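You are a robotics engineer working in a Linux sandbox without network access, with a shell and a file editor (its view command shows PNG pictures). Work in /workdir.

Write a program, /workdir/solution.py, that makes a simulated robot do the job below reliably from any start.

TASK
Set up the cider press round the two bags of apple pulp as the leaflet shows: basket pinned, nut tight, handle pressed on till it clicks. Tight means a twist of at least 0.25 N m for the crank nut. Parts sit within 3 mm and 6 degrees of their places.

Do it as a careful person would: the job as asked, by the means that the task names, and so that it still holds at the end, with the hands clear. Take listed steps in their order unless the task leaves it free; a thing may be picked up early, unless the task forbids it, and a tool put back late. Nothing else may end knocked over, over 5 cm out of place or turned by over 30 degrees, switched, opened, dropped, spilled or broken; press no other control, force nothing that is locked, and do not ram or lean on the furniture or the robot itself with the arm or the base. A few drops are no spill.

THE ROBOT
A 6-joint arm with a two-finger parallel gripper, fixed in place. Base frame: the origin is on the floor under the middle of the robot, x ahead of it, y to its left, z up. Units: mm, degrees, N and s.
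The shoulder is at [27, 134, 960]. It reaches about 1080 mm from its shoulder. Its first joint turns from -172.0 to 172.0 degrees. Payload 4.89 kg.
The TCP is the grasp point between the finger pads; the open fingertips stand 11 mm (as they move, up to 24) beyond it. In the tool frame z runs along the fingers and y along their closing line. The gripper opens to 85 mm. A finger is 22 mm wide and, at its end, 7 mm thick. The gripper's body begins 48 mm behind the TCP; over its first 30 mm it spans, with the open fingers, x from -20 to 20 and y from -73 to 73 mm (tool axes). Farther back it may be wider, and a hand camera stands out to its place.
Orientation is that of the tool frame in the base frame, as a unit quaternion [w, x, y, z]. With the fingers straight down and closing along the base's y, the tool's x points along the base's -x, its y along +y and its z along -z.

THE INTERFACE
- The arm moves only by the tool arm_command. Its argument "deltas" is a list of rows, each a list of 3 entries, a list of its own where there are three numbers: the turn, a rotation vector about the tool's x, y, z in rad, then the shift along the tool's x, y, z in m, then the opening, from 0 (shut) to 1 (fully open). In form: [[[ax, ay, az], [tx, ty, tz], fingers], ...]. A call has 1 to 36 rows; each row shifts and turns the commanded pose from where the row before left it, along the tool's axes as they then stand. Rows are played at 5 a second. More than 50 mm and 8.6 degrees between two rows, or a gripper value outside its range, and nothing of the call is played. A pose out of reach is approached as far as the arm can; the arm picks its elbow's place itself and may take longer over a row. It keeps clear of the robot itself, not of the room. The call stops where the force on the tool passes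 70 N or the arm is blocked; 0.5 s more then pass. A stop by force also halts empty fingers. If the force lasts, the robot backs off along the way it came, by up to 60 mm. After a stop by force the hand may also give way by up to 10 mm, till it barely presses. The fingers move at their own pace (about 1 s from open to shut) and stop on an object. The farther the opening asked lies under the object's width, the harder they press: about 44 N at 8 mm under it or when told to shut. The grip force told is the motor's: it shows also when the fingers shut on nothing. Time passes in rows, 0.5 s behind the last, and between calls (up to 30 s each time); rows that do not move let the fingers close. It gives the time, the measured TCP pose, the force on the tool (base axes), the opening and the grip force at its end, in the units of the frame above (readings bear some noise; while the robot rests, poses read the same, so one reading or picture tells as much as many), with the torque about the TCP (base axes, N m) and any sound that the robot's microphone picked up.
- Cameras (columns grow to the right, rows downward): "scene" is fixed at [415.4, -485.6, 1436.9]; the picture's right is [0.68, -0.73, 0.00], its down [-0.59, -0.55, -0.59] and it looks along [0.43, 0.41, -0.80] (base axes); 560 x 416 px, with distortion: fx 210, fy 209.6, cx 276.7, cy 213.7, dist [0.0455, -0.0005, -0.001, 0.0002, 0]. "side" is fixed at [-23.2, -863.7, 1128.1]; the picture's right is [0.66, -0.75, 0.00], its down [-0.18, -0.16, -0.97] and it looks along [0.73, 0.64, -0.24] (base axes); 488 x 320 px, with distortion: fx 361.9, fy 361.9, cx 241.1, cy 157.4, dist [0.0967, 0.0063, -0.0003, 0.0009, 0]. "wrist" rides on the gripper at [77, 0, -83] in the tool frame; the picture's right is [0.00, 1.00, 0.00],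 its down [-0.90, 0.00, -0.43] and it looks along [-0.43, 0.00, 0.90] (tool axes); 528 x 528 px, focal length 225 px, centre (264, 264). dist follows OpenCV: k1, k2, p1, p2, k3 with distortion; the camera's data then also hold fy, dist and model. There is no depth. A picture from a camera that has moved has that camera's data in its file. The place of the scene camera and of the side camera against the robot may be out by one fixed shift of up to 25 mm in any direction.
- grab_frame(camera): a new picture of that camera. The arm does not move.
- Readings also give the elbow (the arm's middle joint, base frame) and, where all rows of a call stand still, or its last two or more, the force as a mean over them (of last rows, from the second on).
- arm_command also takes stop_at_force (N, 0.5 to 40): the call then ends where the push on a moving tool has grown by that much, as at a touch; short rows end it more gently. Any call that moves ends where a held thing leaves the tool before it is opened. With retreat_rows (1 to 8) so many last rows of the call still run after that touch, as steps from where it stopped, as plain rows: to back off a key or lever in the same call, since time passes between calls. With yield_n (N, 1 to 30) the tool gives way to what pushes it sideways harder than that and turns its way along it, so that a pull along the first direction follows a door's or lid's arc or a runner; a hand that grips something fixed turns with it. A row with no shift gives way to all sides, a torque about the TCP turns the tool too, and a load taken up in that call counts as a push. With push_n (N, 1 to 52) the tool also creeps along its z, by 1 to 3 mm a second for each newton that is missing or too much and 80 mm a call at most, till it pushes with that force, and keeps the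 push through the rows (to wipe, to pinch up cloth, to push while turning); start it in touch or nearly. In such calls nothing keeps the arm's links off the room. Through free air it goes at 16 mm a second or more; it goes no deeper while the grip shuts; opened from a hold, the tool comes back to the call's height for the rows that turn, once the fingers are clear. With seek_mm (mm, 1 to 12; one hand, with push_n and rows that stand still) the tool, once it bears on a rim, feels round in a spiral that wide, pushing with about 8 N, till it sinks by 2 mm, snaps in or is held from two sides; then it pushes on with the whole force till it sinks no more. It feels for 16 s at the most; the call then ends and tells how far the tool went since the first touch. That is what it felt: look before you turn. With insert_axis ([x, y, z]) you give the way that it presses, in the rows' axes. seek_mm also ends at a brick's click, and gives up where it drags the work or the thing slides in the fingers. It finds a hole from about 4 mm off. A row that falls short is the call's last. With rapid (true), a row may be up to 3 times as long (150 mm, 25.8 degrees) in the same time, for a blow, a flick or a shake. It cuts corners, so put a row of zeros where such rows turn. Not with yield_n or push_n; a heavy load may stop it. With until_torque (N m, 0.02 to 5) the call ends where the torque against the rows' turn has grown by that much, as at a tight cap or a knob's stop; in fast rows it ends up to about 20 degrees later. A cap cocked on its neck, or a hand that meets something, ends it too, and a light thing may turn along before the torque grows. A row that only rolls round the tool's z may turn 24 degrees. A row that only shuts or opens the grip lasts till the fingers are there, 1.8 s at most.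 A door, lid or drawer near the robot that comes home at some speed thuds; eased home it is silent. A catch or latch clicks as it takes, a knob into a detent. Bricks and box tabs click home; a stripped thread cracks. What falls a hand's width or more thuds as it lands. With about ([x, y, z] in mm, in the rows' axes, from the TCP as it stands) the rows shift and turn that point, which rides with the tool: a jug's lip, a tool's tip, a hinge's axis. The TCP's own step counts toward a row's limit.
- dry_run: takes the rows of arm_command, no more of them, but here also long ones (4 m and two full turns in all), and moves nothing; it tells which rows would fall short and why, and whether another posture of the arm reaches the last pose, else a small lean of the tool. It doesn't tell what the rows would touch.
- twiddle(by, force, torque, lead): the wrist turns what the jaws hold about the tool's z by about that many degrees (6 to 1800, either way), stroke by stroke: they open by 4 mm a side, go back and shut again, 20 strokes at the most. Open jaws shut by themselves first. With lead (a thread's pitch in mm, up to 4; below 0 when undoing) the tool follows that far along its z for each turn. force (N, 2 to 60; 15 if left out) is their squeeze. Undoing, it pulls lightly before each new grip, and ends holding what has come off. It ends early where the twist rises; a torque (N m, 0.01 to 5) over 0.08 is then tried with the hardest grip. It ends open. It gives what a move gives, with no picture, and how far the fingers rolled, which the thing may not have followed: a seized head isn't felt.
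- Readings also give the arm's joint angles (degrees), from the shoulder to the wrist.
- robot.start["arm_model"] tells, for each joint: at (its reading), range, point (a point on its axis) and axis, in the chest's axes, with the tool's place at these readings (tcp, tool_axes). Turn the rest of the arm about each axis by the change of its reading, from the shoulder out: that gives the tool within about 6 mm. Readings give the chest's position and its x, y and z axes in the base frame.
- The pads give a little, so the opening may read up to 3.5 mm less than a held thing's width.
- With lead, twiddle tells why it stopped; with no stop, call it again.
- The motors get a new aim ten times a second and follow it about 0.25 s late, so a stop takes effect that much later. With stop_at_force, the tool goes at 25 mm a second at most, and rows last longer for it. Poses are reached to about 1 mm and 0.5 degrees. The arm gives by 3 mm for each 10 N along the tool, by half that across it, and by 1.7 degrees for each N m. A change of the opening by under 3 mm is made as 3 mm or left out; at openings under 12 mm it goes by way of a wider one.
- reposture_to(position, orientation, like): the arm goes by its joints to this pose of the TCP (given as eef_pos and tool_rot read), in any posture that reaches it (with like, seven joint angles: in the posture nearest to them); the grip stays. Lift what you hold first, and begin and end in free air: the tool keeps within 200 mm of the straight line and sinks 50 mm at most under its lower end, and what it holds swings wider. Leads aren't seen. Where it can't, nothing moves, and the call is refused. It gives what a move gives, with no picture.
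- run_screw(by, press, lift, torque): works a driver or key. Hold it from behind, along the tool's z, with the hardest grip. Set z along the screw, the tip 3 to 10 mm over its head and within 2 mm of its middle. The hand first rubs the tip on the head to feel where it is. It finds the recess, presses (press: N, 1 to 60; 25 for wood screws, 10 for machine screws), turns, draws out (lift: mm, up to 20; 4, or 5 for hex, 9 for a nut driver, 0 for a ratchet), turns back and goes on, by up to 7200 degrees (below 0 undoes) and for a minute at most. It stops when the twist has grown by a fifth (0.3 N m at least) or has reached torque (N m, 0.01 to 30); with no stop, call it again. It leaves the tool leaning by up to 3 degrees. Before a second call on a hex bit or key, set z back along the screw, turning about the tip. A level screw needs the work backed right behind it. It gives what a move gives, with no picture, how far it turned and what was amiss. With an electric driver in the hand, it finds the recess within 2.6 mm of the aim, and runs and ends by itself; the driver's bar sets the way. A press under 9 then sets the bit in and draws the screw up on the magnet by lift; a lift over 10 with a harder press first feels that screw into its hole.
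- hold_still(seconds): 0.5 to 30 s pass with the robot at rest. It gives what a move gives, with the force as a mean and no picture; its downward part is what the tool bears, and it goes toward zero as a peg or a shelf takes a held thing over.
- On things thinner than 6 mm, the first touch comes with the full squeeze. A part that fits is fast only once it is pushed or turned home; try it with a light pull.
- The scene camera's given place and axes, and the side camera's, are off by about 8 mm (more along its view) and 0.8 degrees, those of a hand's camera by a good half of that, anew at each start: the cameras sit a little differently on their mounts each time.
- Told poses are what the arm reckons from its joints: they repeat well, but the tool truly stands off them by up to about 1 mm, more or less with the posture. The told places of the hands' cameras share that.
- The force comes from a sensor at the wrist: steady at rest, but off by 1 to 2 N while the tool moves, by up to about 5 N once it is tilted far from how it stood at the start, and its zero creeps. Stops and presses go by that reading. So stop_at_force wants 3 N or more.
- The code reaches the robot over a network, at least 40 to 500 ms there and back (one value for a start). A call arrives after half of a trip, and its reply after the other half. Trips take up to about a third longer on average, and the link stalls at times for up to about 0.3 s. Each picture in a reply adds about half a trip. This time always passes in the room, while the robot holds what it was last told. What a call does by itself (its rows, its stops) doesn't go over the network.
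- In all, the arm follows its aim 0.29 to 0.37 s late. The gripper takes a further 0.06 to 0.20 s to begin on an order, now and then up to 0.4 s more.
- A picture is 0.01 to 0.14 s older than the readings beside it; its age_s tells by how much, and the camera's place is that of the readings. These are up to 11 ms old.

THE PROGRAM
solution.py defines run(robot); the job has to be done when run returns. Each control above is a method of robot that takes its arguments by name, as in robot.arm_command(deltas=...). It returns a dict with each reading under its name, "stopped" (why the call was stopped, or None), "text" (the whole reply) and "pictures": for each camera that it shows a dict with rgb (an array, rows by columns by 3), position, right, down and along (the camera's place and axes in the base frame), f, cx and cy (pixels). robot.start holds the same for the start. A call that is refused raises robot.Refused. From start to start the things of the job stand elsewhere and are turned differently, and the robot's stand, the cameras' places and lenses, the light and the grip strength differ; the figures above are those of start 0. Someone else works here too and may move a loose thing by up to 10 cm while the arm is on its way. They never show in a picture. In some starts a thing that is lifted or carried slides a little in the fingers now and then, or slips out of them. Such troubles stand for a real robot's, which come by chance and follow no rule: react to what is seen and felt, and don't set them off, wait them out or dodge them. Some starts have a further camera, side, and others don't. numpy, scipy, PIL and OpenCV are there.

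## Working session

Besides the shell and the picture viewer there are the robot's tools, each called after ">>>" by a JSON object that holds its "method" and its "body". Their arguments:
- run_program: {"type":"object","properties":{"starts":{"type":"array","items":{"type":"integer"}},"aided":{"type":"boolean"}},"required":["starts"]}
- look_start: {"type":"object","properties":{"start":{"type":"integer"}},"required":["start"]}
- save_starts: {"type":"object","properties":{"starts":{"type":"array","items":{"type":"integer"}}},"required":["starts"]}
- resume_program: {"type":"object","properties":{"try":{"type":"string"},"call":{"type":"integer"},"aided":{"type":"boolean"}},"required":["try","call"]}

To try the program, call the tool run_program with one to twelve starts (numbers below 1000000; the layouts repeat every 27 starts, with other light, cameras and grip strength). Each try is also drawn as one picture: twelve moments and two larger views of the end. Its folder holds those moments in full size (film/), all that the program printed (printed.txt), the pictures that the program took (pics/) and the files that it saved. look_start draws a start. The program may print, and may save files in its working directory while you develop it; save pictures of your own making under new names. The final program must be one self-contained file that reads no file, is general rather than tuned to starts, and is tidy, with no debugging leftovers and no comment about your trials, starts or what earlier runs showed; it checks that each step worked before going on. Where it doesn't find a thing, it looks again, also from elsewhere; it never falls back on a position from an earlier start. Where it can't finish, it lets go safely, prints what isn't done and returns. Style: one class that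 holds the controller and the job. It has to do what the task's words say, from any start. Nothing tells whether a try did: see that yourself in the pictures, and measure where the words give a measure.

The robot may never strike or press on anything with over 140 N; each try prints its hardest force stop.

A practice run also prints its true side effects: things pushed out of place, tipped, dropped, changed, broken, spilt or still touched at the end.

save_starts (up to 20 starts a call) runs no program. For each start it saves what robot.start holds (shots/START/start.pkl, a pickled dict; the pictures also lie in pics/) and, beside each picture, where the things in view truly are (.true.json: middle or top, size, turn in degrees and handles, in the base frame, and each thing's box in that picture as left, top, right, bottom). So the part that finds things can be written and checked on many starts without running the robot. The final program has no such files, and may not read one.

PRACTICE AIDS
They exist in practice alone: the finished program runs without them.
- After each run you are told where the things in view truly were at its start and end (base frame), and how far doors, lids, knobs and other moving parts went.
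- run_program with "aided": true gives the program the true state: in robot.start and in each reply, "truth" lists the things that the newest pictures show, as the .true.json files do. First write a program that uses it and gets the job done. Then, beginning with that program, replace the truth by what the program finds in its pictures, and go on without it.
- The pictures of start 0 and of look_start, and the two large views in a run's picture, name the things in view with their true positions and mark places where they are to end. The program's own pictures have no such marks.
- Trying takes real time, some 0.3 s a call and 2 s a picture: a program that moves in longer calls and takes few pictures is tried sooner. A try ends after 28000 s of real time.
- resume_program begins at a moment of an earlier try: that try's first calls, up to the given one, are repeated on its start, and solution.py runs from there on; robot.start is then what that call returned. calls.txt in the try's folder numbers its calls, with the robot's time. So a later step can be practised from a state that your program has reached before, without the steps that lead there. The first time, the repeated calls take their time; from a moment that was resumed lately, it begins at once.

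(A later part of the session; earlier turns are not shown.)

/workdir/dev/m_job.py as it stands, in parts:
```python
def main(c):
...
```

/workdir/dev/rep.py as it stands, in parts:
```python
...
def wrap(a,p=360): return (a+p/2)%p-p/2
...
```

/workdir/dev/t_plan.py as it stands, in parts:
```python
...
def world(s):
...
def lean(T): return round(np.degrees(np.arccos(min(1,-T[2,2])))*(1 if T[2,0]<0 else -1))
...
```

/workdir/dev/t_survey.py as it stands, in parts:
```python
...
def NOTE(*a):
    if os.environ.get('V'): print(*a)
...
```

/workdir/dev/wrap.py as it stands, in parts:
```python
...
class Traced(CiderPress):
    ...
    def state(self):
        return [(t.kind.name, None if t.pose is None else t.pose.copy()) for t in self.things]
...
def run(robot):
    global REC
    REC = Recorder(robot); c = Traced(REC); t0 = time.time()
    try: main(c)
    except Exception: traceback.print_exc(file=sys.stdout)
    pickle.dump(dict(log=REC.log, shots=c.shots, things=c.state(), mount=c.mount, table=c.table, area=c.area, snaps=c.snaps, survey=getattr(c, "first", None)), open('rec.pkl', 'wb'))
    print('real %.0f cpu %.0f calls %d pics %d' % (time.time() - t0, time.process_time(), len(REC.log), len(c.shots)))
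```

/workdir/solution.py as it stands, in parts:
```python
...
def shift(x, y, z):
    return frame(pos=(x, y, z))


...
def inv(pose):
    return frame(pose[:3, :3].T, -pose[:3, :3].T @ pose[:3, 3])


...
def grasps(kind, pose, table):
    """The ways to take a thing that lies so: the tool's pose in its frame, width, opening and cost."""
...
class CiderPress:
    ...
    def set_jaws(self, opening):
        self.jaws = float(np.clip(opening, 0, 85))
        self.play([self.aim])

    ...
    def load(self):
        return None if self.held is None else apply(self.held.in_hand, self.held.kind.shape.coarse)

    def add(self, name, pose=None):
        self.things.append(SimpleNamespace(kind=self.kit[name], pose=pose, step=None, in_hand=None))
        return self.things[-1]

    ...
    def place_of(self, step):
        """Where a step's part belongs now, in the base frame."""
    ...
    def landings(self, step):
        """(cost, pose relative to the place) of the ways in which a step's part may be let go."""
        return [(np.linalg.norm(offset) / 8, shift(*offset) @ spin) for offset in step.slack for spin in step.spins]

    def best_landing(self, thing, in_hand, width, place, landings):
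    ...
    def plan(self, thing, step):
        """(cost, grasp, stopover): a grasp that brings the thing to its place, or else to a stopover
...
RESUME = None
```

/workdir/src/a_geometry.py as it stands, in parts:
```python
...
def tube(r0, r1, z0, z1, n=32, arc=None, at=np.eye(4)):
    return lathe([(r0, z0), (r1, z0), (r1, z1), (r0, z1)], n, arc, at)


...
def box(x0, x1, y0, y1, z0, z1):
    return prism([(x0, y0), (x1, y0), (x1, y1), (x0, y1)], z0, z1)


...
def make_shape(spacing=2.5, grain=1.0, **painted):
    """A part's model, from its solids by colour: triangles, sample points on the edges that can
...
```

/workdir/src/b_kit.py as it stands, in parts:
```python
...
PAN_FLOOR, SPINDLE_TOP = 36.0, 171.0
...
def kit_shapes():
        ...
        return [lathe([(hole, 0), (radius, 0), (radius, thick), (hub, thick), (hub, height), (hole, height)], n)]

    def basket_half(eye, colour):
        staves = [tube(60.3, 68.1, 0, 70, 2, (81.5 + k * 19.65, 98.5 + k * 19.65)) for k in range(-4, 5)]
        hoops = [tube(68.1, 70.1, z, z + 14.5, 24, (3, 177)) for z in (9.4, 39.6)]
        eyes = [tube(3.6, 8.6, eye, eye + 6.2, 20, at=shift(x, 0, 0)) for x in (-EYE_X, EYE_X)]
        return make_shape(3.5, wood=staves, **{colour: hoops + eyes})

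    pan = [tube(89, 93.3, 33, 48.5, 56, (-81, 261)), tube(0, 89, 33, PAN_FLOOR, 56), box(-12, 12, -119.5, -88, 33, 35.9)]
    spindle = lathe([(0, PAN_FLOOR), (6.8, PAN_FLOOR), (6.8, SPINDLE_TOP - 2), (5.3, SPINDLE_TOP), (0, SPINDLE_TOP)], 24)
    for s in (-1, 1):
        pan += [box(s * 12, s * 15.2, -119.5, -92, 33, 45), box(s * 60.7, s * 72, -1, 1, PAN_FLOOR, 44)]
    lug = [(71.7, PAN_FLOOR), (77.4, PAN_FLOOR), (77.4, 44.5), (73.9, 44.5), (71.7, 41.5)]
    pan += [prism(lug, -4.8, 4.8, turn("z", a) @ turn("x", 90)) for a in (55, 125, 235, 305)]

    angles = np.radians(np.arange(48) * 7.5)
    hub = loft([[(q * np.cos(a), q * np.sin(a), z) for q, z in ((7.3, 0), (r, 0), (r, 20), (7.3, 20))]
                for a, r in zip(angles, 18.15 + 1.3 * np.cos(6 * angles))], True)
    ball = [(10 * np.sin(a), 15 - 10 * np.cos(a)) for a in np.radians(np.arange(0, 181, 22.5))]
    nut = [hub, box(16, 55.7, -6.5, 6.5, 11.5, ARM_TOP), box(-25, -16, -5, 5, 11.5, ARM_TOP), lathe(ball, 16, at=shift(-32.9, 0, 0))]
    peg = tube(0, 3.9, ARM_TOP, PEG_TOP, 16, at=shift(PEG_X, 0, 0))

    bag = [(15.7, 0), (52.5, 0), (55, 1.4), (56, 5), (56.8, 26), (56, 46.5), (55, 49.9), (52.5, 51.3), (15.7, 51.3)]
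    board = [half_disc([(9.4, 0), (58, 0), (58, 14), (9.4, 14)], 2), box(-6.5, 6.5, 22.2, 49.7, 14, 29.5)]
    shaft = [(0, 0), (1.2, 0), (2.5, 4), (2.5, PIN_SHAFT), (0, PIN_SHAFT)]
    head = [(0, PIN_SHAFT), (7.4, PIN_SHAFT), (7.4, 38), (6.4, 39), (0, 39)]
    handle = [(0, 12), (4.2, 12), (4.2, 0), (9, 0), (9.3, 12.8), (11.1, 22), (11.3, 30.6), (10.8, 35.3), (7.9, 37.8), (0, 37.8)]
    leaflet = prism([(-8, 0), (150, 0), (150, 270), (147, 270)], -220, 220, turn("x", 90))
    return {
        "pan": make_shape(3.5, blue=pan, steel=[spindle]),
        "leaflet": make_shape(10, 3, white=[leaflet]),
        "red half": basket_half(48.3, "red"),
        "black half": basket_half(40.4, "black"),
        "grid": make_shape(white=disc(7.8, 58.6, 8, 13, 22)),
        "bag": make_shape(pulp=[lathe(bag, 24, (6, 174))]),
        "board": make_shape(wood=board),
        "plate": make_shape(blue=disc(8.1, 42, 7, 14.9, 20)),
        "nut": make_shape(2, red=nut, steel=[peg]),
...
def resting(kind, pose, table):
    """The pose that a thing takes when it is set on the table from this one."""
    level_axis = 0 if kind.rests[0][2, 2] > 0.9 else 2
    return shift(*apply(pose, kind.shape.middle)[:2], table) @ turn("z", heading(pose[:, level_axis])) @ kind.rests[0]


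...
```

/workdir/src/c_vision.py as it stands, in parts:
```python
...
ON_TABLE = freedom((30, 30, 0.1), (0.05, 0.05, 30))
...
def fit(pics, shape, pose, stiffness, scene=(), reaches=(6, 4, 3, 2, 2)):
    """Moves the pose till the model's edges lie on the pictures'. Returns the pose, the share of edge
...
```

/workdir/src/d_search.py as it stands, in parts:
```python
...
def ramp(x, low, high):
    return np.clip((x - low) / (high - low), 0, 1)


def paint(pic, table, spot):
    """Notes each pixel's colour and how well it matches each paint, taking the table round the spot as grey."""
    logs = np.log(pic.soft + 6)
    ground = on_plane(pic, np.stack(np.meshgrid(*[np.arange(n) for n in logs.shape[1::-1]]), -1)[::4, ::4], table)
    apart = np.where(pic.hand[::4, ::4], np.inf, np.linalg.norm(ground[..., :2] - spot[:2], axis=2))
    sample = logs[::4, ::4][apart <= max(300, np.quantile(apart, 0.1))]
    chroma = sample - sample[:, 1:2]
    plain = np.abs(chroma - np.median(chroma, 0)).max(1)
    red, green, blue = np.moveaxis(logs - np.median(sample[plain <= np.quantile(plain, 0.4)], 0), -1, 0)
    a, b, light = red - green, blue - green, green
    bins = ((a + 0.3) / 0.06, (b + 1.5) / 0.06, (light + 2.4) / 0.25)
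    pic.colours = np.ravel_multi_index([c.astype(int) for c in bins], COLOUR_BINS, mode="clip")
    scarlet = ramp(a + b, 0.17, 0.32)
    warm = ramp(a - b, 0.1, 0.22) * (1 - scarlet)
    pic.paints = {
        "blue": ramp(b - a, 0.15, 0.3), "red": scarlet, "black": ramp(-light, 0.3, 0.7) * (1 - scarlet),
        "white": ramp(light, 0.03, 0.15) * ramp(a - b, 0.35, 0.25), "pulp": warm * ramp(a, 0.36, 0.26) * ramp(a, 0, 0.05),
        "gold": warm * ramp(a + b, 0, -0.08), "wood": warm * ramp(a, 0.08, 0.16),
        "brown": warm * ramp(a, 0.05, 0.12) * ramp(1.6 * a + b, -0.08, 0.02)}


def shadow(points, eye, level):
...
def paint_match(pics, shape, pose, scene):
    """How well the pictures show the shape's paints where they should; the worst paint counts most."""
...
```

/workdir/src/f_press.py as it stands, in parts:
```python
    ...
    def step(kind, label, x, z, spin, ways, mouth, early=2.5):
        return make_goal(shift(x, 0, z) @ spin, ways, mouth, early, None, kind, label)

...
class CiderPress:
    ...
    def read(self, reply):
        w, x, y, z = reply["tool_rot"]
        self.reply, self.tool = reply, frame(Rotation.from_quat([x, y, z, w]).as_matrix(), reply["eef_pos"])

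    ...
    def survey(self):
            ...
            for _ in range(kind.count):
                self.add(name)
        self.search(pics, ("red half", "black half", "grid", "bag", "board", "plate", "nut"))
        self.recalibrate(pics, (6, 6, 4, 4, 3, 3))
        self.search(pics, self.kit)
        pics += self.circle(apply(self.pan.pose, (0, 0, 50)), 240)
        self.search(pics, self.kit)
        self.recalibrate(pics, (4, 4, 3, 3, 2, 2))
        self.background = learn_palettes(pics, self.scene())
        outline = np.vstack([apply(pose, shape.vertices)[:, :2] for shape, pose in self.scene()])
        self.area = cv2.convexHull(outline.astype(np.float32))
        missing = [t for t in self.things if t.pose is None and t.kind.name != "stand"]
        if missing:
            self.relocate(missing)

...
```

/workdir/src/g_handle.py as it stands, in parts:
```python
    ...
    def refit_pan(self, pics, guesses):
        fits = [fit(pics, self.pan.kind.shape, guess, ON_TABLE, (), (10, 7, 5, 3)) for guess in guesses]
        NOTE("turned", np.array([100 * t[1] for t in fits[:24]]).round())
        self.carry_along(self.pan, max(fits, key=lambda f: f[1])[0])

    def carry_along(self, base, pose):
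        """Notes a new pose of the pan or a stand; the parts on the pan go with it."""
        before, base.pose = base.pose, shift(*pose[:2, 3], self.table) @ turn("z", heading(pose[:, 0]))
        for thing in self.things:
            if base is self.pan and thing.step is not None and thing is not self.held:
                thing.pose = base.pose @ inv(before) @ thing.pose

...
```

```bash
cd /workdir && for f in mk.sh wrap.py m_job.py lib.py rep.py t_survey.py t_plan.py t_why.py top.py show.py; do echo "#### $f"; cat dev/$f; done
```

```text
#### mk.sh
#!/bin/bash
cd /workdir; cat src/[a-y]_*.py dev/wrap.py dev/m_$1.py > solution.py
python3 - "$2" "$3" >> solution.py <<'P'
import sys,pickle,base64
if sys.argv[1]:
    s=pickle.load(open(f'runs/{sys.argv[1]}/rec.pkl','rb'))['snaps'][int(sys.argv[2])]
    print('RESUME =',base64.b64encode(s)); print('call',pickle.loads(s)['call'],file=sys.stderr)
else: print('RESUME = None')
P
python3 -m py_compile solution.py && wc -l solution.py
#### wrap.py


import pickle, time, traceback, sys
np.set_printoptions(precision=1, suppress=True, linewidth=170)
class Recorder:
    def __init__(s, robot):
        s.r, s.start, s.Refused, s.log, s.truth, s.out = robot, robot.start, robot.Refused, [('start', {}, robot.start)], None, open('log.txt', 'w')
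        s.t = 0
    def __getattr__(s, name):
        def call(**k):
            o = getattr(s.r, name)(**k)
            s.log.append((name, k, o))
            if o.get('truth') is not None: s.truth = o['truth']
            if 'time' in o: s.t = o['time']
            if name != 'grab_frame':
                opt = {a: b for a, b in k.items() if a != 'deltas'}
                s.note('   ', name[:3], len(k.get('deltas', [])), opt or '', *o.get('eef_pos'), 'F', *o.get('contact_force'), 'T', o.get('wrist_torque')[2], 'o', o.get('opening'), o.get('finger_force'), 'q7', o['joint angles'][-1] if 'joint angles' in o else '', (o.get('stopped') or '')[11:45], *[l for l in o.get('text', '').split('chest axes')[-1].split('\n')[1:] if not l.startswith('stopped in')])
            else: s.note('    pic', sum(n == 'grab_frame' for n, _, _ in s.log) - 1)
            return o
        return call
    def note(s, *a):
        print('%3d %5.1f' % (len(s.log) - 1, s.t), *a, file=s.out, flush=True)
class Traced(CiderPress):
    shots = []
    def look(self):
        pic = super().look()
        self.shots.append(dict(call=len(self.robot.log) - 1, mount=self.mount, table=self.table, opening=self.reply['opening'], things=None))
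        if len(self.shots) > 1: self.shots[-2]['things'] = self.state()
        return pic
    def play(self, *a, **k):
        if self.shots and self.shots[-1]['things'] is None: self.shots[-1]['after'] = self.shots[-1].get('after') or self.state()
        return super().play(*a, **k)
    snaps = {}
    def snap(self, k):
        self.snaps[k] = pickle.dumps(dict(call=len(self.robot.log) - 1, k=k, things=[{a: (b.name if a == 'kind' else b and [s is b for s in self.steps].index(True) if a == 'step' else b) for a, b in vars(t).items()} for t in self.things],
            places=[s.place for s in self.steps], **{a: getattr(self, a) for a in ('mount', 'table', 'middle', 'area', 'aim', 'jaws')}))
    def restore(self, d):
        for a in ('mount', 'table', 'middle', 'area', 'aim', 'jaws'): setattr(self, a, d[a])
        for x in d['things']:
            t = self.add(x['kind']); vars(t).update({a: b for a, b in x.items() if a not in ('kind', 'step')})
            if x['step'] is not None: t.step = self.steps[x['step']]; t.step.thing = t
        self.pan = self.things[0]
        if d['k'] > 12: self.steps[12].place = d['places'][12]
    def state(self):
        return [(t.kind.name, None if t.pose is None else t.pose.copy()) for t in self.things]
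def NOTE(*a): REC.note(*a)
def run(robot):
    global REC
    REC = Recorder(robot); c = Traced(REC); t0 = time.time()
    try: main(c)
    except Exception: traceback.print_exc(file=sys.stdout)
    pickle.dump(dict(log=REC.log, shots=c.shots, things=c.state(), mount=c.mount, table=c.table, area=c.area, snaps=c.snaps, survey=getattr(c, "first", None)), open('rec.pkl', 'wb'))
    print('real %.0f cpu %.0f calls %d pics %d' % (time.time() - t0, time.process_time(), len(REC.log), len(c.shots)))
#### m_job.py
def main(c):
    first = 0
    if RESUME:
        import base64
        d = pickle.loads(base64.b64decode(RESUME)); c.restore(d); first = d['k']
    else:
        c.survey(); c.first = c.state()
        print('table %.1f' % c.table, [t.kind.name for t in c.things if t.pose is None])
    for k, step in list(enumerate(c.steps))[first:]:
        c.snap(k)
        c.install(step)
    print('all done')
    c.view(stance(c.tool)[0], 600, 1100)
#### lib.py
import glob,pickle,sys,time
exec(''.join(open(f).read() for f in sorted(glob.glob('/workdir/src/[a-y]_*.py'))))
np.set_printoptions(precision=2,suppress=True,linewidth=170)
import os
KIT=make_kit(); SH={k:v.shape for k,v in KIT.items()}
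make_kit=lambda:KIT
NAMES={'press pan':'pan','drain grid':'grid','apple pulp bag':'bag','black basket half':'black half','red basket half':'red half','basket pin':'pin','pressing board':'board','press block':'block','thrust plate':'plate','crank nut':'nut','crank handle':'handle','leaflet':'leaflet'}
def truth_pose(t):
    k=NAMES[t['name']]; m=SH[k].middle.copy()
    if k=='pan': m[2]=85.5
    if k=='leaflet': return shift(*t['centre'][:2],735)@turn('z',t['yaw']+90)@shift(-19,0,0)
    return shift(*t['centre'])@turn('z',t['yaw'])@(turn('y',t['tilt']) if t['tilt']>30 else np.eye(4))@shift(*-m)
def overlay(pic,items,crop=None,size=400):
    pts=[pixels(pic,apply(pic.view@P,S.points[visible_edges(pic,S,P,[x for x in items if x[1] is not P])])) for S,P in items]
    if crop is None: c=np.array([264,230.]); h=264
    else:
        uv=pts[crop] if len(pts[crop]) else np.array([[164,164],[364,364.]]); c=(uv.min(0)+uv.max(0))/2; h=max(35,(uv.max(0)-uv.min(0)).max()/2+12)
    k=size/2/h; M=np.array([[k,0,size/2-k*c[0]],[0,k,size/2-k*c[1]]])
    im=cv2.warpAffine(pic.soft[:,:,::-1],M,(size,size),flags=cv2.INTER_CUBIC); im=(255*np.clip(im/230,0,1)**.75).astype(np.uint8)
    for j,uv in enumerate(pts):
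        for u in uv@M[:,:2].T+M[:,2]: cv2.circle(im,tuple(np.round(u*16).astype(int)),10,(0,255,0) if j==crop or crop is None else (255,255,0),-1,cv2.LINE_AA,4)
    return np.ascontiguousarray(im[::-1,::-1])
def sheet(ims,cols,name='/workdir/tmp/s1.png'):
    ims=list(ims)
    while len(ims)%cols: ims.append(ims[0]*0)
    cv2.imwrite(name,np.vstack([np.hstack(ims[i:i+cols]) for i in range(0,len(ims),cols)]))
#### rep.py
# usage: rep.py PREFIX   one-line report per run: final errors by truth + events
import sys,glob,pickle,re,numpy as np
def wrap(a,p=360): return (a+p/2)%p-p/2
PL={'drain grid':[(0,0,47,None)],'apple pulp bag':[(0,29.7,69.7,0),(0,-29.7,69.7,180)],'black basket half':[(0,30.8,71,0)],'red basket half':[(0,-30.8,71,180)],
 'basket pin':[(82.2,0,87.5,None),(-82.2,0,87.5,None)],'pressing board':[(0,30,111,0),(0,-30,111,180)],'press block':[(28,0,122,'s'),(-28,0,122,'s')],'thrust plate':[(0,0,144,None)]}
for d in sorted(glob.glob(f'/workdir/runs/{sys.argv[1]}*')):
    try: r=pickle.load(open(d+'/rec.pkl','rb'))
    except Exception as e: print(d,e); continue
    log=open(d+'/log.txt').read(); last={}
    for n,k,o in r['log']:
        T=o.get('truth') or []
        pan=[t for t in T if t['name']=='press pan']
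        if not pan: continue
        a=np.radians(pan[0]['yaw']); R=np.array([[np.cos(a),-np.sin(a)],[np.sin(a),np.cos(a)]]); c=np.array(pan[0]['centre'][:2])-R@(0,-13.6)
        for t in T:
            if t['name'] in PL:
                p=np.r_[R.T@(np.array(t['centre'][:2])-c),t['centre'][2]-735]
                j=int(np.argmin([np.linalg.norm(p-q[:3]) for q in PL[t['name']]])); q=PL[t['name']][j]
                if np.linalg.norm(p-q[:3])<25: last[t['name'],j]=(p-q[:3],0 if q[3] is None else wrap(t['yaw']-pan[0]['yaw'],180) if q[3]=='s' else wrap(t['yaw']-pan[0]['yaw']-q[3]),t['tilt'])
            if t['name'] in('crank nut','crank handle'): last[t['name']]=t['centre'][2]-735
    bad=[f"{k[0].split()[-1]}{k[1]}{np.round(v[0],1)}{v[1]:.0f}/{v[2]}" for k,v in last.items() if isinstance(k,tuple) and (np.linalg.norm(v[0])>float(sys.argv[2] if len(sys.argv)>2 else 2.1) or abs(v[1])>3 or v[2]>3)]
    ev=[m for m in re.findall(r"^ *(\d+) +[\d.]+ (SLIPPED \w+|relocate .*|put back|not found|draw in \w+|TRAVEL STOPPED|no landing|pressed)",log,re.M) if m[1]!='pressed']
    sl=[(m[0],) for m in re.findall(r"^ *(\d+) +[\d.]+ in hand \S+ \S+ \S+ \d+ \[(.*?)\] \[(.*?)\]",log,re.M) if np.linalg.norm(np.array(m[1].split(),float))>2 or np.linalg.norm(np.array(m[2].split(),float))>4]
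    pr=open(d+'/printed.txt').read().strip().split('\n')
    print(d.split('/')[-1],f"n={sum(isinstance(k,tuple) for k in last)} nut {last.get('crank nut')} hdl {last.get('crank handle')} snap={log.count('heard: snap')} takes={log.count('=====')} retry={log.count('lowered')-log.count('landing [')}",'|',' '.join(bad),'|',' '.join(a+':'+b for a,b in ev),'| slides',' '.join(s[0] for s in sl),'|',pr[-2][-70:] if len(pr)>1 else pr)
#### t_survey.py
# replays the survey on recorded pictures; reports against the truth
exec(open('/workdir/dev/lib.py').read())
def NOTE(*a):
    if os.environ.get('V'): print(*a)
class Replay(CiderPress):
    def __init__(s,r):
        super().__init__(SimpleNamespace(start=r['log'][0][2])); s.r=r; s.k=0; s.pics=[]
    def play(s,*a,**k): return True
    def travel(s,*a): pass
    def circle(s,*a): return [s.look() for _ in range(4)]
    def relocate(s,lost): pass
    def look(s):
        sh=s.r['shots'][min(s.k,len(s.r['shots'])-1)]; s.k+=1
        pic=make_picture(s.r['log'][sh['call']][2]['pictures']['wrist'],sh['opening'],s.mount); s.tool=pic.told@inv(CAMERA); s.pics.append(pic); return pic
def truths(r,n=45):
    th={}
    for _,_,o in r['log'][:n]:
        for t in o.get('truth') or []:
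            if not any(k[0]==t['name'] and np.linalg.norm(np.subtract(k[1],t['centre']))<8 for k in th): th[t['name'],tuple(t['centre'])]=t
    return list(th.values())
def check(c,r):
    out=[]; T=truths(r)
    for t in c.things:
        if t.kind.name in('stand','leaflet'):
            if t.pose is None: out.append('no '+t.kind.name)
            continue
        if t.pose is None: out.append('MISSING '+t.kind.name); continue
        same=[x for x in T if NAMES.get(x['name'])==t.kind.name]
        if not same: continue
        x=min(same,key=lambda x:np.linalg.norm(apply(t.pose,t.kind.shape.middle)[:2]-x['centre'][:2]))
        d=np.linalg.norm(apply(t.pose,t.kind.shape.middle)[:2]-x['centre'][:2])
        a=0 if t.kind.name in('grid','plate') else wrapped(heading(t.pose[:,2 if t.kind.name in('pin','handle') else 0])-x['yaw']+{'pin':90,'handle':180}.get(t.kind.name,0),180 if t.kind.name=='block' else 360)
        if d>3 or abs(a)>6: out.append('WRONG %s %.0f %.0f m%.2f'%(t.kind.name,d,a,getattr(t,'merit',0)))
    return out
if __name__=='__main__':
  for d in sys.argv[1:]:
    r=pickle.load(open(f'/workdir/runs/{d}/rec.pkl','rb')); c=Replay(r); t0=time.time()
    c.survey(); m=sorted((t.merit,t.kind.name) for t in c.things if hasattr(t,'merit'))[:3]
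    print(d,'table %.1f'%c.table,check(c,r),' '.join('%s %.2f'%(n,v) for v,n in m),'%.0fs'%(time.time()-t0),flush=True)
#### t_plan.py
exec(open('/workdir/dev/lib.py').read())
import json
def world(s):
    if not s.isdigit():
        r=pickle.load(open(f'/workdir/runs/{s}/rec.pkl','rb')); c=CiderPress(SimpleNamespace(start=r['log'][0][2])); c.table=r['table']; c.area=r['area']
        st=r.get('survey') or next((x['things'] for x in r['shots'][16:] if x['things'] and all(p is not None for _,p in x['things'])),r['things'])
        for k,P in st:
            x=c.add(k,P)
            if k=='pan': c.pan=x
        return c
    st=pickle.load(open(f'shots/{s}/start.pkl','rb')); th={}
    for f in glob.glob(f'shots/{s}/pics/*.true.json'):
        j=json.load(open(f)); j=j if isinstance(j,list) else j.get('things',j)
        for t in j: th[(t['name'],tuple(t['centre']))]=t
    c=CiderPress(SimpleNamespace(start=st)); c.table=735.
    for t in th.values():
        k=NAMES[t['name']]; P=truth_pose(t)
        if k in('pin','handle'): P=shift(*t['centre'][:2],735)@turn('z',t['yaw'])@KIT[k].rests[0]
        else: P[2,3]=735
        x=c.add(k,P)
        if k=='pan': c.pan=x
    b=45*round(heading(c.pan.pose[:2,3])/45)
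    c.add('leaflet',shift(*c.pan.pose[:3,3])@turn('z',b)@shift(200,0,0))
    c.area=cv2.convexHull(np.vstack([apply(p,S.vertices)[:,:2] for S,p in c.scene()]).astype(np.float32))
    return c
def lean(T): return round(np.degrees(np.arccos(min(1,-T[2,2])))*(1 if T[2,0]<0 else -1))
def advance(c,step,t):
    t.step=step; step.thing=t; t.pose=c.place_of(step)
    if step.kind=='nut': t.pose=c.pan.pose@shift(0,0,154)
if __name__=='__main__':
  for s in sys.argv[1:]:
    c=world(s); line=f'{s}:'; t0=time.time()
    for step in c.steps:
        if not [t for t in c.things if t.kind.name==step.kind and t.step is None]: line+=' missing '+step.kind; break
        for k in range(2):
            pl=[(c.plan(t,step),t) for t in c.things if t.kind.name==step.kind and t.step is None]
            (cost,g,stop),t=min(pl,key=lambda p:p[0][0])
            if g is None: line+=f' {step.kind}:FAIL'; break
            if stop is None:
                cc,L=c.best_landing(t,inv(g.tool),g.width,c.place_of(step),c.landings(step))
                line+=f' {step.kind[:5]}:{cost:.1f}({lean(t.pose@g.tool)},{lean(c.place_of(step)@L@g.tool)}'+(f',+{np.linalg.norm(L[:3,3]):.0f})' if L[:3,3].any() else ')'); break
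            line+=f' S({lean(t.pose@g.tool)})'; t.pose=stop
        advance(c,step,t)
    print(line,'%.0fs'%(time.time()-t0),flush=True)
#### t_why.py
__name__='x'; exec(open('/workdir/dev/t_plan.py').read())
def why(c,tool,opening,heights,load=None):
    if not np.isfinite(strain(tool)):
        return 'lean' if tool[2,2]>-.4 else 'roll' if abs(roll_of(tool))>ROLL else 'stretch'
    fingers, housing = (apply(tool, points) for points in hand_points(round(opening)))
    if intrusion(heights, TIGHT, fingers) > -0.3: return 'fingers'
    if intrusion(heights, NEAR, housing) > -4: return 'housing'
    if intrusion(heights, WIDE, arm_points(tool))>-3: return 'arm'
    if not np.isfinite(effort(tool,opening,heights,load)): return 'hover'
    return 'ok'
from collections import Counter
def explain(c,step,t):
    H=c.heights(t); opts=grasps(t.kind,t.pose,c.table)
    print(step.label,'at',t.pose[:3,3],'rel pan',(inv(c.pan.pose)@t.pose)[:3,3],'r %.0f'%np.linalg.norm(t.pose[:2,3]-SHOULDER[:2]),len(opts))
    by={}
    for g in opts:
        a=why(c,t.pose@g.tool,g.opening,H); b=c.best_landing(t,inv(g.tool),g.width,c.place_of(step),c.landings(step))[0]
        by.setdefault(lean(t.pose@g.tool),Counter())[a+('+' if np.isfinite(b) else '-')]+=1
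    for k in sorted(by): print('  ',k,dict(by[k]))
    print('spots',np.array(c.free_spots(t)).round())
if len(sys.argv)>1:
  for a in sys.argv[1:]:
    s,k=a.split(':'); c=world(s); k=int(k)
    for step in c.steps[:k]:
        ts=[t for t in c.things if t.kind.name==step.kind and t.step is None]
        advance(c,step,min(ts,key=lambda t:np.linalg.norm(t.pose[:2,3]-SHOULDER[:2])))
    step=c.steps[k]; explain(c,step,[t for t in c.things if t.kind.name==step.kind and t.step is None][0])
#### top.py
# usage: top.py RUN...  top view of surveyed things
__name__='x'; exec(open('/workdir/dev/t_plan.py').read())
ims=[]
for s in sys.argv[1:]:
    c=world(s); H=c.heights(); top=H.levels[TIGHT]-c.table
    im=cv2.applyColorMap(np.clip(top*1.4+40*(top>1),0,255).astype(np.uint8),cv2.COLORMAP_JET)
    big=np.zeros((1300,1900,3),np.uint8); o=np.round(H.corner).astype(int)+(0,950)
    big[o[0]:o[0]+im.shape[0],o[1]:o[1]+im.shape[1]]=im[:1300-o[0],:1900-o[1]]
    for r in (700,800,900): cv2.circle(big,(950,60),r,(255,255,255),1)
    P=c.pan.pose
    for d,col in (((82,0,0),(0,0,255)),((0,57,0),(0,255,0))):
        p=apply(P,d); cv2.circle(big,(int(p[1]+950),int(p[0])),7,col,-1)
    cx,cy=int(P[0,3]),int(P[1,3]+950)
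    big=cv2.copyMakeBorder(big,500,500,500,500,0)[cx:cx+1000,cy:cy+1000][::-1,::-1]
    big=cv2.resize(big,(500,500),interpolation=cv2.INTER_AREA); cv2.putText(big,s+' r%.0f yaw%.0f'%(np.linalg.norm(P[:2,3]-SHOULDER[:2]),wrapped(heading(P[:,0])+90-heading(P[:2,3]-SHOULDER[:2]))),(4,16),0,.55,(255,255,255),1); ims.append(big)
sheet(ims,min(len(ims),int(os.environ.get('C',2))))
#### show.py
# usage: show.py RUN pic[:kind] ...   overlays of the believed poses on the pictures
exec(open('/workdir/dev/lib.py').read())
def load(run):
    r=pickle.load(open(f'/workdir/runs/{run}/rec.pkl','rb')); return r
def pic_of(r,k):
    s=r['shots'][k]; return make_picture(r['log'][s['call']][2]['pictures']['wrist'],s['opening'],s['mount'])
if __name__=='__main__':
    r=load(sys.argv[1]); ims=[]; size=int(os.environ.get('S',420))
    for a in sys.argv[2:]:
        k,_,kind=a.partition(':'); s=r['shots'][int(k)]; pic=pic_of(r,int(k))
        st=[(n,p) for n,p in (s.get('after') or s['things'] or r['things']) if p is not None and n!='leaflet']
        c=None
        if kind:
            tool=pic.told@inv(CAMERA); c=min((i for i,(n,p) in enumerate(st) if n.startswith(kind)),key=lambda i:distance(st[i][1],tool))
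        im=overlay(pic,[(SH[n],p) for n,p in st],c,size); cv2.putText(im,a,(4,16),0,.55,(0,0,255),2); ims.append(im)
    sheet(ims,min(len(ims),int(os.environ.get('C',3))))
```

```bash
cd /workdir && python3 - <<'P'
import re
def sub(f,a,b):
    s=open(f).read(); assert s.count(a)==1,(f,a,s.count(a)); open(f,'w').write(s.replace(a,b))
sub('src/b_kit.py','''    pan = [tube(89, 93.3, 33, 48.5, 56, (-81, 261)), tube(0, 89, 33, PAN_FLOOR, 56), box(-12, 12, -119.5, -88, 33, 35.9)]
''','''    pan = [tube(89, 93.3, 33, 48.5, 56, (-81, 261)), tube(0, 89, 33, PAN_FLOOR, 56)]
    spout = [box(-12, 12, -119.5, -88, 33, 35.9)]
''')
sub('src/b_kit.py','''        pan += [box(s * 12, s * 15.2, -119.5, -92, 33, 45), box(s * 60.7, s * 72, -1, 1, PAN_FLOOR, 44)]
''','''        spout.append(box(s * 12, s * 15.2, -119.5, -92, 33, 45))
        pan.append(box(s * 60.7, s * 72, -1, 1, PAN_FLOOR, 44))
''')
sub('src/b_kit.py','make_shape(3.5, blue=pan, steel=[spindle])','make_shape(3.5, blue=pan, spout=spout, steel=[spindle])')
sub('src/d_search.py','''        "brown": warm * ramp(a, 0.05, 0.12) * ramp(1.6 * a + b, -0.08, 0.02)}
''','''        "brown": warm * ramp(a, 0.05, 0.12) * ramp(1.6 * a + b, -0.08, 0.02)}
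    pic.paints["spout"] = pic.paints["blue"]  # apart, so that it decides which way the pan is turned
''')
sub('src/g_handle.py','''        fits = [fit(pics, self.pan.kind.shape, guess, ON_TABLE, (), (10, 7, 5, 3)) for guess in guesses]
        NOTE("turned", np.array([100 * t[1] for t in fits[:24]]).round())
        self.carry_along(self.pan, max(fits, key=lambda f: f[1])[0])
''','''        shape = self.pan.kind.shape
        for pic in pics:
            paint(pic, self.table, self.middle)
        fits = [fit(pics, shape, guess, ON_TABLE, (), (10, 7, 5, 3)) for guess in guesses]
        NOTE("turned", np.array([100 * t[1] * (1 + paint_match(pics, shape, t[0], ())) for t in fits[:24]]).round())
        self.carry_along(self.pan, max(fits, key=lambda f: f[1] * (1 + paint_match(pics, shape, f[0], ())))[0])
''')
P
export OMP_NUM_THREADS=1; ls runs | tr '\n' ' '; (V=1 python3 dev/t_survey.py 016_start47 016_start42 016_start61 > tmp/o1.txt 2>&1 &  V=1 python3 dev/t_survey.py 016_start50 016_start57 016_start46 > tmp/o2.txt 2>&1; wait); cat tmp/o1.txt tmp/o2.txt
```

```text
002_start1 004_start20 005_start20 006_start9 007_start9 008_start27 008_start28 008_start29 008_start30 008_start31 008_start32 008_start33 008_start34 008_start35 009_start36 009_start37 009_start38 010_start36 010_start39 010_start40 010_start41 011_start41 012_start41 013_start41 014_start41 015_start41 016_start42 016_start43 016_start44 016_start45 016_start46 016_start47 016_start48 016_start49 016_start50 016_start55 016_start57 016_start61 017_start46 turned [ 83.  70.  65.  63.  64.  64.  59.  61.  62.  60.  57.  67. 106.  67.  57.  61.  62.  61.  61.  64.  65.  66.  68.  69.]
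016_start47 table 734.6 [] black half 1.06 red half 1.10 bag 1.23 28s
turned [95. 62. 53. 55. 55. 54. 56. 58. 59. 58. 61. 61. 75. 62. 58. 57. 58. 57. 52. 56. 56. 55. 53. 61.]
016_start42 table 734.6 [] red half 0.87 black half 0.90 pin 0.98 24s
turned [118.  83.  68.  73.  77.  80.  75.  78.  75.  71.  68.  68.  78.  65.  64.  66.  66.  63.  60.  63.  66.  65.  64.  78.]
016_start61 table 735.0 [] grid 1.07 red half 1.21 bag 1.31 23s
turned [94. 61. 51. 53. 53. 53. 52. 55. 56. 56. 55. 59. 73. 63. 62. 63. 63. 61. 56. 57. 56. 55. 54. 63.]
016_start50 table 735.1 [] red half 0.83 black half 0.92 pin 1.10 25s
turned [102.  66.  56.  59.  60.  59.  59.  62.  64.  63.  65.  67.  79.  68.  62.  62.  63.  61.  57.  59.  60.  59.  56.  65.]
016_start57 table 734.4 [] red half 1.03 black half 1.05 pin 1.09 25s
turned [114.  73.  62.  66.  66.  65.  66.  69.  70.  69.  72.  76.  89.  73.  69.  69.  70.  67.  63.  65.  66.  64.  61.  74.]
016_start46 table 734.6 [] red half 0.94 black half 1.07 bag 1.27 27s
```

```bash
cd /workdir && python3 - <<'P'
s=open('dev/wrap.py').read()
a=s.index("    def play(self, *a, **k):"); b=s.index("    def state(self):")
s=s[:a]+'''    drop_in, dice = None, None
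    def take(self, thing, grasp):
        self.drop_in = None
        ok = super().take(thing, grasp)
        self.dice = self.dice or np.random.default_rng(int(self.robot.start['pictures']['wrist']['rgb'].sum()))
        if ok and self.dice.random() < DROPS: self.drop_in = int(self.dice.integers(6, 45))
        return ok
    def screw(self, nut):
        self.drop_in = None
        return super().screw(nut)
    def play(self, poses, **k):
        if self.shots and self.shots[-1]['things'] is None: self.shots[-1]['after'] = self.shots[-1].get('after') or self.state()
        if self.held is not None and self.drop_in is not None:
            if len(poses) > self.drop_in:
                n, self.drop_in, jaws = self.drop_in, None, self.jaws
                if n and not super().play(poses[:n], **k): return False
                NOTE('INJECTED DROP')
                self.set_jaws(self.held.width + 10); self.play([self.aim] * 2); self.set_jaws(jaws)
                return super().play(poses[n:], **k)
            self.drop_in -= len(poses)
        return super().play(poses, **k)
    snaps = []
    KEEP = ('mount', 'table', 'middle', 'area', 'aim', 'jaws', 'clicks')
    def advance(self, step):
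        NOTE('snap', len(self.snaps))
        self.snaps.append(pickle.dumps(dict(call=len(self.robot.log) - 1, things=[{a: (b.name if a == 'kind' else b and [s is b for s in self.steps].index(True) if a == 'step' else b) for a, b in vars(t).items()} for t in self.things],
            **{a: getattr(self, a) for a in self.KEEP})))
        return super().advance(step)
    def palettes(self):
        return dict(background=self.background, **{n: k.shape.palette for n, k in self.kit.items()})
    def survey(self):
        if not RESUME:
            super().survey(); self.first = self.state()
            print('table %.1f' % self.table, [t.kind.name for t in self.things if t.pose is None])
            return
        import base64, zlib
        snap, pal = pickle.loads(zlib.decompress(base64.b64decode(RESUME)))
        self.restore(pickle.loads(snap), pal)
    def restore(self, d, pal):
        for a in self.KEEP: setattr(self, a, d[a])
        for x in d['things']:
            t = self.add(x['kind']); vars(t).update({a: b for a, b in x.items() if a not in ('kind', 'step')})
            if x['step'] is not None: t.step = self.steps[x['step']]; t.step.thing = t
        self.pan, self.background = self.things[0], pal['background']
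        for n, k in self.kit.items(): k.shape.palette = pal[n]
'''+s[b:]
s=s.replace("snaps=c.snaps,","snaps=c.snaps, palettes=c.palettes(),")
open('dev/wrap.py','w').write(s)
open('dev/m_job.py','w').write("def main(c):\n    c.run()\n")
open('dev/mk.sh','w').write('''#!/bin/bash
cd /workdir; cat src/[a-y]_*.py dev/wrap.py dev/m_$1.py > solution.py
echo "DROPS = ${DROPS:-0}" >> solution.py
python3 - "$2" "$3" >> solution.py <<'P'
import sys,pickle,base64,zlib,numpy as np
if sys.argv[1]:
    r=pickle.load(open(f'runs/{sys.argv[1]}/rec.pkl','rb')); s=r['snaps'][int(sys.argv[2])]
    pal={k:None if v is None else np.where(v<1e-6,0,v).astype(np.float32) for k,v in r['palettes'].items()}
    print('RESUME =',base64.b64encode(zlib.compress(pickle.dumps((s,pal))))); print('call',pickle.loads(s)['call'],file=sys.stderr)
else: print('RESUME = None')
P
python3 -m py_compile solution.py && wc -l solution.py
''')
s=open('dev/t_plan.py').read()
a=s.index("if __name__=='__main__':")
s=s[:a]+'''def NOTE(*a): pass
def trace(c,step,things):
    line=''
    for k in range(3):
        pl=[(c.plan(t,step),t) for t in things]
        (cost,g,goal),t=min(pl,key=lambda p:p[0][0])
        if g is None: line+=f' {step.kind}:FAIL'; break
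        cc,L=c.best_landing(t,inv(g.tool),g.width,goal)
        if goal is step:
            line+=f' {step.kind[:5]}:{cost:.1f}({lean(t.pose@g.tool)},{lean(c.place_of(step)@L@g.tool)}'+(f',+{np.linalg.norm(L[:3,3]):.0f}' if L[:3,3].any() else '')+(',t%.0f'%np.degrees(np.arccos(L[2,2])) if L[2,2]<.999 else '')+')'; break
        line+=f" {'St' if goal.base else 'Tip' if goal.label else 'S'}({lean(t.pose@g.tool)}{' w%.0f'%g.width if g.cost>=1 else ''})"
        P=c.place_of(goal)@L
        t.pose=shift(*goal.base.pose[:2,3],c.place_of(goal)[2,3]) if goal.base else resting(t.kind,P,c.table)
    return line,t
if __name__=='__main__':
  for s in sys.argv[1:]:
    c=world(s); line=f'{s}:'; t0=time.time()
    for step in c.steps:
        things=[t for t in c.things if t.kind.name==step.kind and t.step is None and t.pose is not None]
        if not things: line+=' missing '+step.kind; break
        l,t=trace(c,step,things); line+=l
        advance(c,step,t)
    print(line,'%.0fs'%(time.time()-t0),flush=True)
'''
open('dev/t_plan.py','w').write(s)
s=open('dev/t_why.py').read()
s=s.replace("c.best_landing(t,inv(g.tool),g.width,c.place_of(step),c.landings(step))","c.best_landing(t,inv(g.tool),g.width,step)").replace("opts=grasps(t.kind,t.pose,c.table)","opts=grasps(t.kind,t.pose,c.table,True)")
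open('dev/t_why.py','w').write(s)
s=open('dev/rep.py').read()
s=s.replace("(SLIPPED \\w+|relocate .*|put back|not found|draw in \\w+|TRAVEL STOPPED|no landing|pressed)","(SLIPPED \\w+|INJECTED|relocate .*|put back|not found|draw in \\w+|TRAVEL STOPPED|no landing|pressed|MISSED|AMISS .*|NOT HOME|STUCK .*|BASE GONE)")
a=s.index("    sl=["); b=s.index("    pr=")
s=s[:a]+'''    sl=[(m[0],) for m in re.findall(r"^ *(\\d+) +[\\d.]+ in hand \\S+ \\S+ \\S+ \\d+ \\[(.*?)\\] \\[(.*?)\\]",log,re.M) if np.linalg.norm(np.array(m[1].split(),float))>2.2 or np.linalg.norm(np.array(m[2].split(),float))>4]
'''+s[b:]
open('dev/rep.py','w').write(s)
P
echo "## ctx 5
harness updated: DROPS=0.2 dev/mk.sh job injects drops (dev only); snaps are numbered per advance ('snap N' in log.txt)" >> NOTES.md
export OMP_NUM_THREADS=1; (python3 dev/t_plan.py 016_start43 016_start61 016_start46 > tmp/o1.txt 2>&1 &  python3 dev/t_plan.py 016_start42 016_start57 016_start50 > tmp/o2.txt 2>&1; wait); cat tmp/o1.txt tmp/o2.txt
```

```text
1540 solution.py  File "<stdin>", line 52
    open('dev/mk.sh','w').write('''#!/bin/bash
                                ^
SyntaxError: unterminated triple-quoted string literal (detected at line 61)
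bash: syntax error near unexpected token `('
bash: `s=s[:a]+'''def NOTE(*a): pass'
```

```bash
cd /workdir && cat > tmp/ed.py <<'EOF1'
s=open('dev/wrap.py').read()
a=s.index("    def play(self, *a, **k):"); b=s.index("    def state(self):")
s=s[:a]+'''    drop_in, dice = None, None
    def take(self, thing, grasp):
        self.drop_in = None
        ok = super().take(thing, grasp)
        self.dice = self.dice or np.random.default_rng(int(self.robot.start['pictures']['wrist']['rgb'].sum()))
        if ok and self.dice.random() < DROPS: self.drop_in = int(self.dice.integers(6, 45))
        return ok
    def screw(self, nut):
        self.drop_in = None
        return super().screw(nut)
    def play(self, poses, **k):
        if self.shots and self.shots[-1]['things'] is None: self.shots[-1]['after'] = self.shots[-1].get('after') or self.state()
        if self.held is not None and self.drop_in is not None:
            if len(poses) > self.drop_in:
                n, self.drop_in, jaws = self.drop_in, None, self.jaws
                if n and not super().play(poses[:n], **k): return False
                NOTE('INJECTED DROP')
                self.set_jaws(self.held.width + 10); self.play([self.aim] * 2); self.set_jaws(jaws)
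                return super().play(poses[n:], **k)
            self.drop_in -= len(poses)
        return super().play(poses, **k)
    snaps = []
    KEEP = ('mount', 'table', 'middle', 'area', 'aim', 'jaws', 'clicks')
    def advance(self, step):
        NOTE('snap', len(self.snaps))
        self.snaps.append(pickle.dumps(dict(call=len(self.robot.log) - 1, things=[{a: (b.name if a == 'kind' else b and [s is b for s in self.steps].index(True) if a == 'step' else b) for a, b in vars(t).items()} for t in self.things],
            **{a: getattr(self, a) for a in self.KEEP})))
        return super().advance(step)
    def palettes(self):
        return dict(background=self.background, **{n: k.shape.palette for n, k in self.kit.items()})
    def survey(self):
        if not RESUME:
            super().survey(); self.first = self.state()
            print('table %.1f' % self.table, [t.kind.name for t in self.things if t.pose is None])
            return
        import base64, zlib
        snap, pal = pickle.loads(zlib.decompress(base64.b64decode(RESUME)))
        self.restore(pickle.loads(snap), pal)
    def restore(self, d, pal):
        for a in self.KEEP: setattr(self, a, d[a])
        for x in d['things']:
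            t = self.add(x['kind']); vars(t).update({a: b for a, b in x.items() if a not in ('kind', 'step')})
            if x['step'] is not None: t.step = self.steps[x['step']]; t.step.thing = t
        self.pan, self.background = self.things[0], pal['background']
        for n, k in self.kit.items(): k.shape.palette = pal[n]
'''+s[b:]
s=s.replace("snaps=c.snaps,","snaps=c.snaps, palettes=c.palettes(),")
open('dev/wrap.py','w').write(s)
open('dev/m_job.py','w').write("def main(c):\n    c.run()\n")
open('dev/mk.sh','w').write('''#!/bin/bash
cd /workdir; cat src/[a-y]_*.py dev/wrap.py dev/m_$1.py > solution.py
echo "DROPS = ${DROPS:-0}" >> solution.py
python3 - "$2" "$3" >> solution.py <<'P'
import sys,pickle,base64,zlib,numpy as np
if sys.argv[1]:
    r=pickle.load(open(f'runs/{sys.argv[1]}/rec.pkl','rb')); s=r['snaps'][int(sys.argv[2])]
    pal={k:None if v is None else np.where(v<1e-6,0,v).astype(np.float32) for k,v in r['palettes'].items()}
    print('RESUME =',base64.b64encode(zlib.compress(pickle.dumps((s,pal))))); print('call',pickle.loads(s)['call'],file=sys.stderr)
else: print('RESUME = None')
P
python3 -m py_compile solution.py && wc -l solution.py
''')
s=open('dev/t_plan.py').read()
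a=s.index("if __name__=='__main__':")
s=s[:a]+'''def NOTE(*a): pass
def trace(c,step,things):
    line=''
    for k in range(3):
        pl=[(c.plan(t,step),t) for t in things]
        (cost,g,goal),t=min(pl,key=lambda p:p[0][0])
        if g is None: line+=f' {step.kind}:FAIL'; break
        cc,L=c.best_landing(t,inv(g.tool),g.width,goal)
        if goal is step:
            line+=f' {step.kind[:5]}:{cost:.1f}({lean(t.pose@g.tool)},{lean(c.place_of(step)@L@g.tool)}'+(f',+{np.linalg.norm(L[:3,3]):.0f}' if L[:3,3].any() else '')+(',t%.0f'%np.degrees(np.arccos(L[2,2])) if L[2,2]<.999 else '')+')'; break
        line+=f" {'St' if goal.base else 'Tip' if goal.label else 'S'}({lean(t.pose@g.tool)}{' w%.0f'%g.width if g.cost>=1 else ''})"
        P=c.place_of(goal)@L
        t.pose=shift(*goal.base.pose[:2,3],c.place_of(goal)[2,3]) if goal.base else resting(t.kind,P,c.table)
    return line,t
if __name__=='__main__':
  for s in sys.argv[1:]:
    c=world(s); line=f'{s}:'; t0=time.time()
    for step in c.steps:
        things=[t for t in c.things if t.kind.name==step.kind and t.step is None and t.pose is not None]
        if not things: line+=' missing '+step.kind; break
        l,t=trace(c,step,things); line+=l
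        advance(c,step,t)
    print(line,'%.0fs'%(time.time()-t0),flush=True)
'''
open('dev/t_plan.py','w').write(s)
s=open('dev/t_why.py').read()
s=s.replace("c.best_landing(t,inv(g.tool),g.width,c.place_of(step),c.landings(step))","c.best_landing(t,inv(g.tool),g.width,step)").replace("opts=grasps(t.kind,t.pose,c.table)","opts=grasps(t.kind,t.pose,c.table,True)")
open('dev/t_why.py','w').write(s)
s=open('dev/rep.py').read()
s=s.replace("(SLIPPED \\w+|relocate .*|put back|not found|draw in \\w+|TRAVEL STOPPED|no landing|pressed)","(SLIPPED \\w+|INJECTED|relocate .*|put back|not found|draw in \\w+|TRAVEL STOPPED|no landing|pressed|MISSED|AMISS .*|NOT HOME|STUCK .*|BASE GONE)")
s=s.replace("float))>2 or","float))>2.2 or")
open('dev/rep.py','w').write(s)
EOF1
python3 tmp/ed.py
cat > dev/ed.py <<'EOF1'
def sub(f,a,b):
    f=f if '/' in f else __import__('glob').glob(f'/workdir/src/{f}_*.py')[0]
    s=open(f).read(); assert s.count(a)==1,(f,a,s.count(a)); open(f,'w').write(s.replace(a,b))
EOF1
export OMP_NUM_THREADS=1; (python3 dev/t_plan.py 016_start43 016_start61 016_start46 > tmp/o1.txt 2>&1 &  python3 dev/t_plan.py 016_start42 016_start57 016_start50 > tmp/o2.txt 2>&1; wait); cat tmp/o1.txt tmp/o2.txt
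```

```text
016_start43: grid:2.6(-30,-30,+3) bag:0.6(-10,-10) bag:2.4(-5,-5,+9) black:1.0(0,0) red h:1.1(0,0) pin:3.4(-60,30,+3) S(-15 w39) pin:3.8(-50,40,+3) board:0.4(-5,-5) board:0.1(5,5) block:1.7(10,10) block:1.7(10,10) plate:0.3(0,0) S(15) nut:0.4(0,0) handl:2.3(-35,50) 42s
016_start61: missing grid 0s
016_start46: grid:3.0(40,40) bag:2.5(20,20,t5) bag:3.5(-20,-20,+9) black:1.7(20,20) red h:1.1(0,0) pin:3.3(-60,30,+3) S(0) pin:3.9(-45,45,+3) board:1.4(15,15) board:0.2(10,10) block:1.7(0,0) block:5.6(45,45) plate:0.4(5,5) S(35) nut:1.6(0,0) handl:2.2(-35,50) 42s
016_start42: grid:2.5(-25,-25) bag:0.6(-10,-10) bag:2.3(-5,-5,+9) black:1.1(0,0) red h:1.0(0,0) pin:3.5(-45,45,+3) S(15) pin:3.5(-60,30,+3) board:0.1(-5,-5) board:0.0(5,5) block:1.8(0,0) block:2.0(10,10) plate:0.3(0,0) S(25) nut:0.4(0,0) handl:2.1(35,-50) 38s
016_start57: grid:2.6(-30,-30,+3) bag:0.6(-10,-10) bag:2.5(15,15,+9) black:1.1(0,0) red h:0.9(0,0) pin:3.3(-60,30,+3) pin:FAIL board:0.1(-5,-5) board:0.1(5,5) block:1.9(0,0) block:FAIL plate:0.3(0,0) nut:0.4(0,0) handl:2.3(-35,50) 11s
016_start50: grid:2.4(-30,-30,+3) bag:0.6(-10,-10) bag:2.3(-5,-5,+9) black:1.7(15,15) missing red half 5s
```

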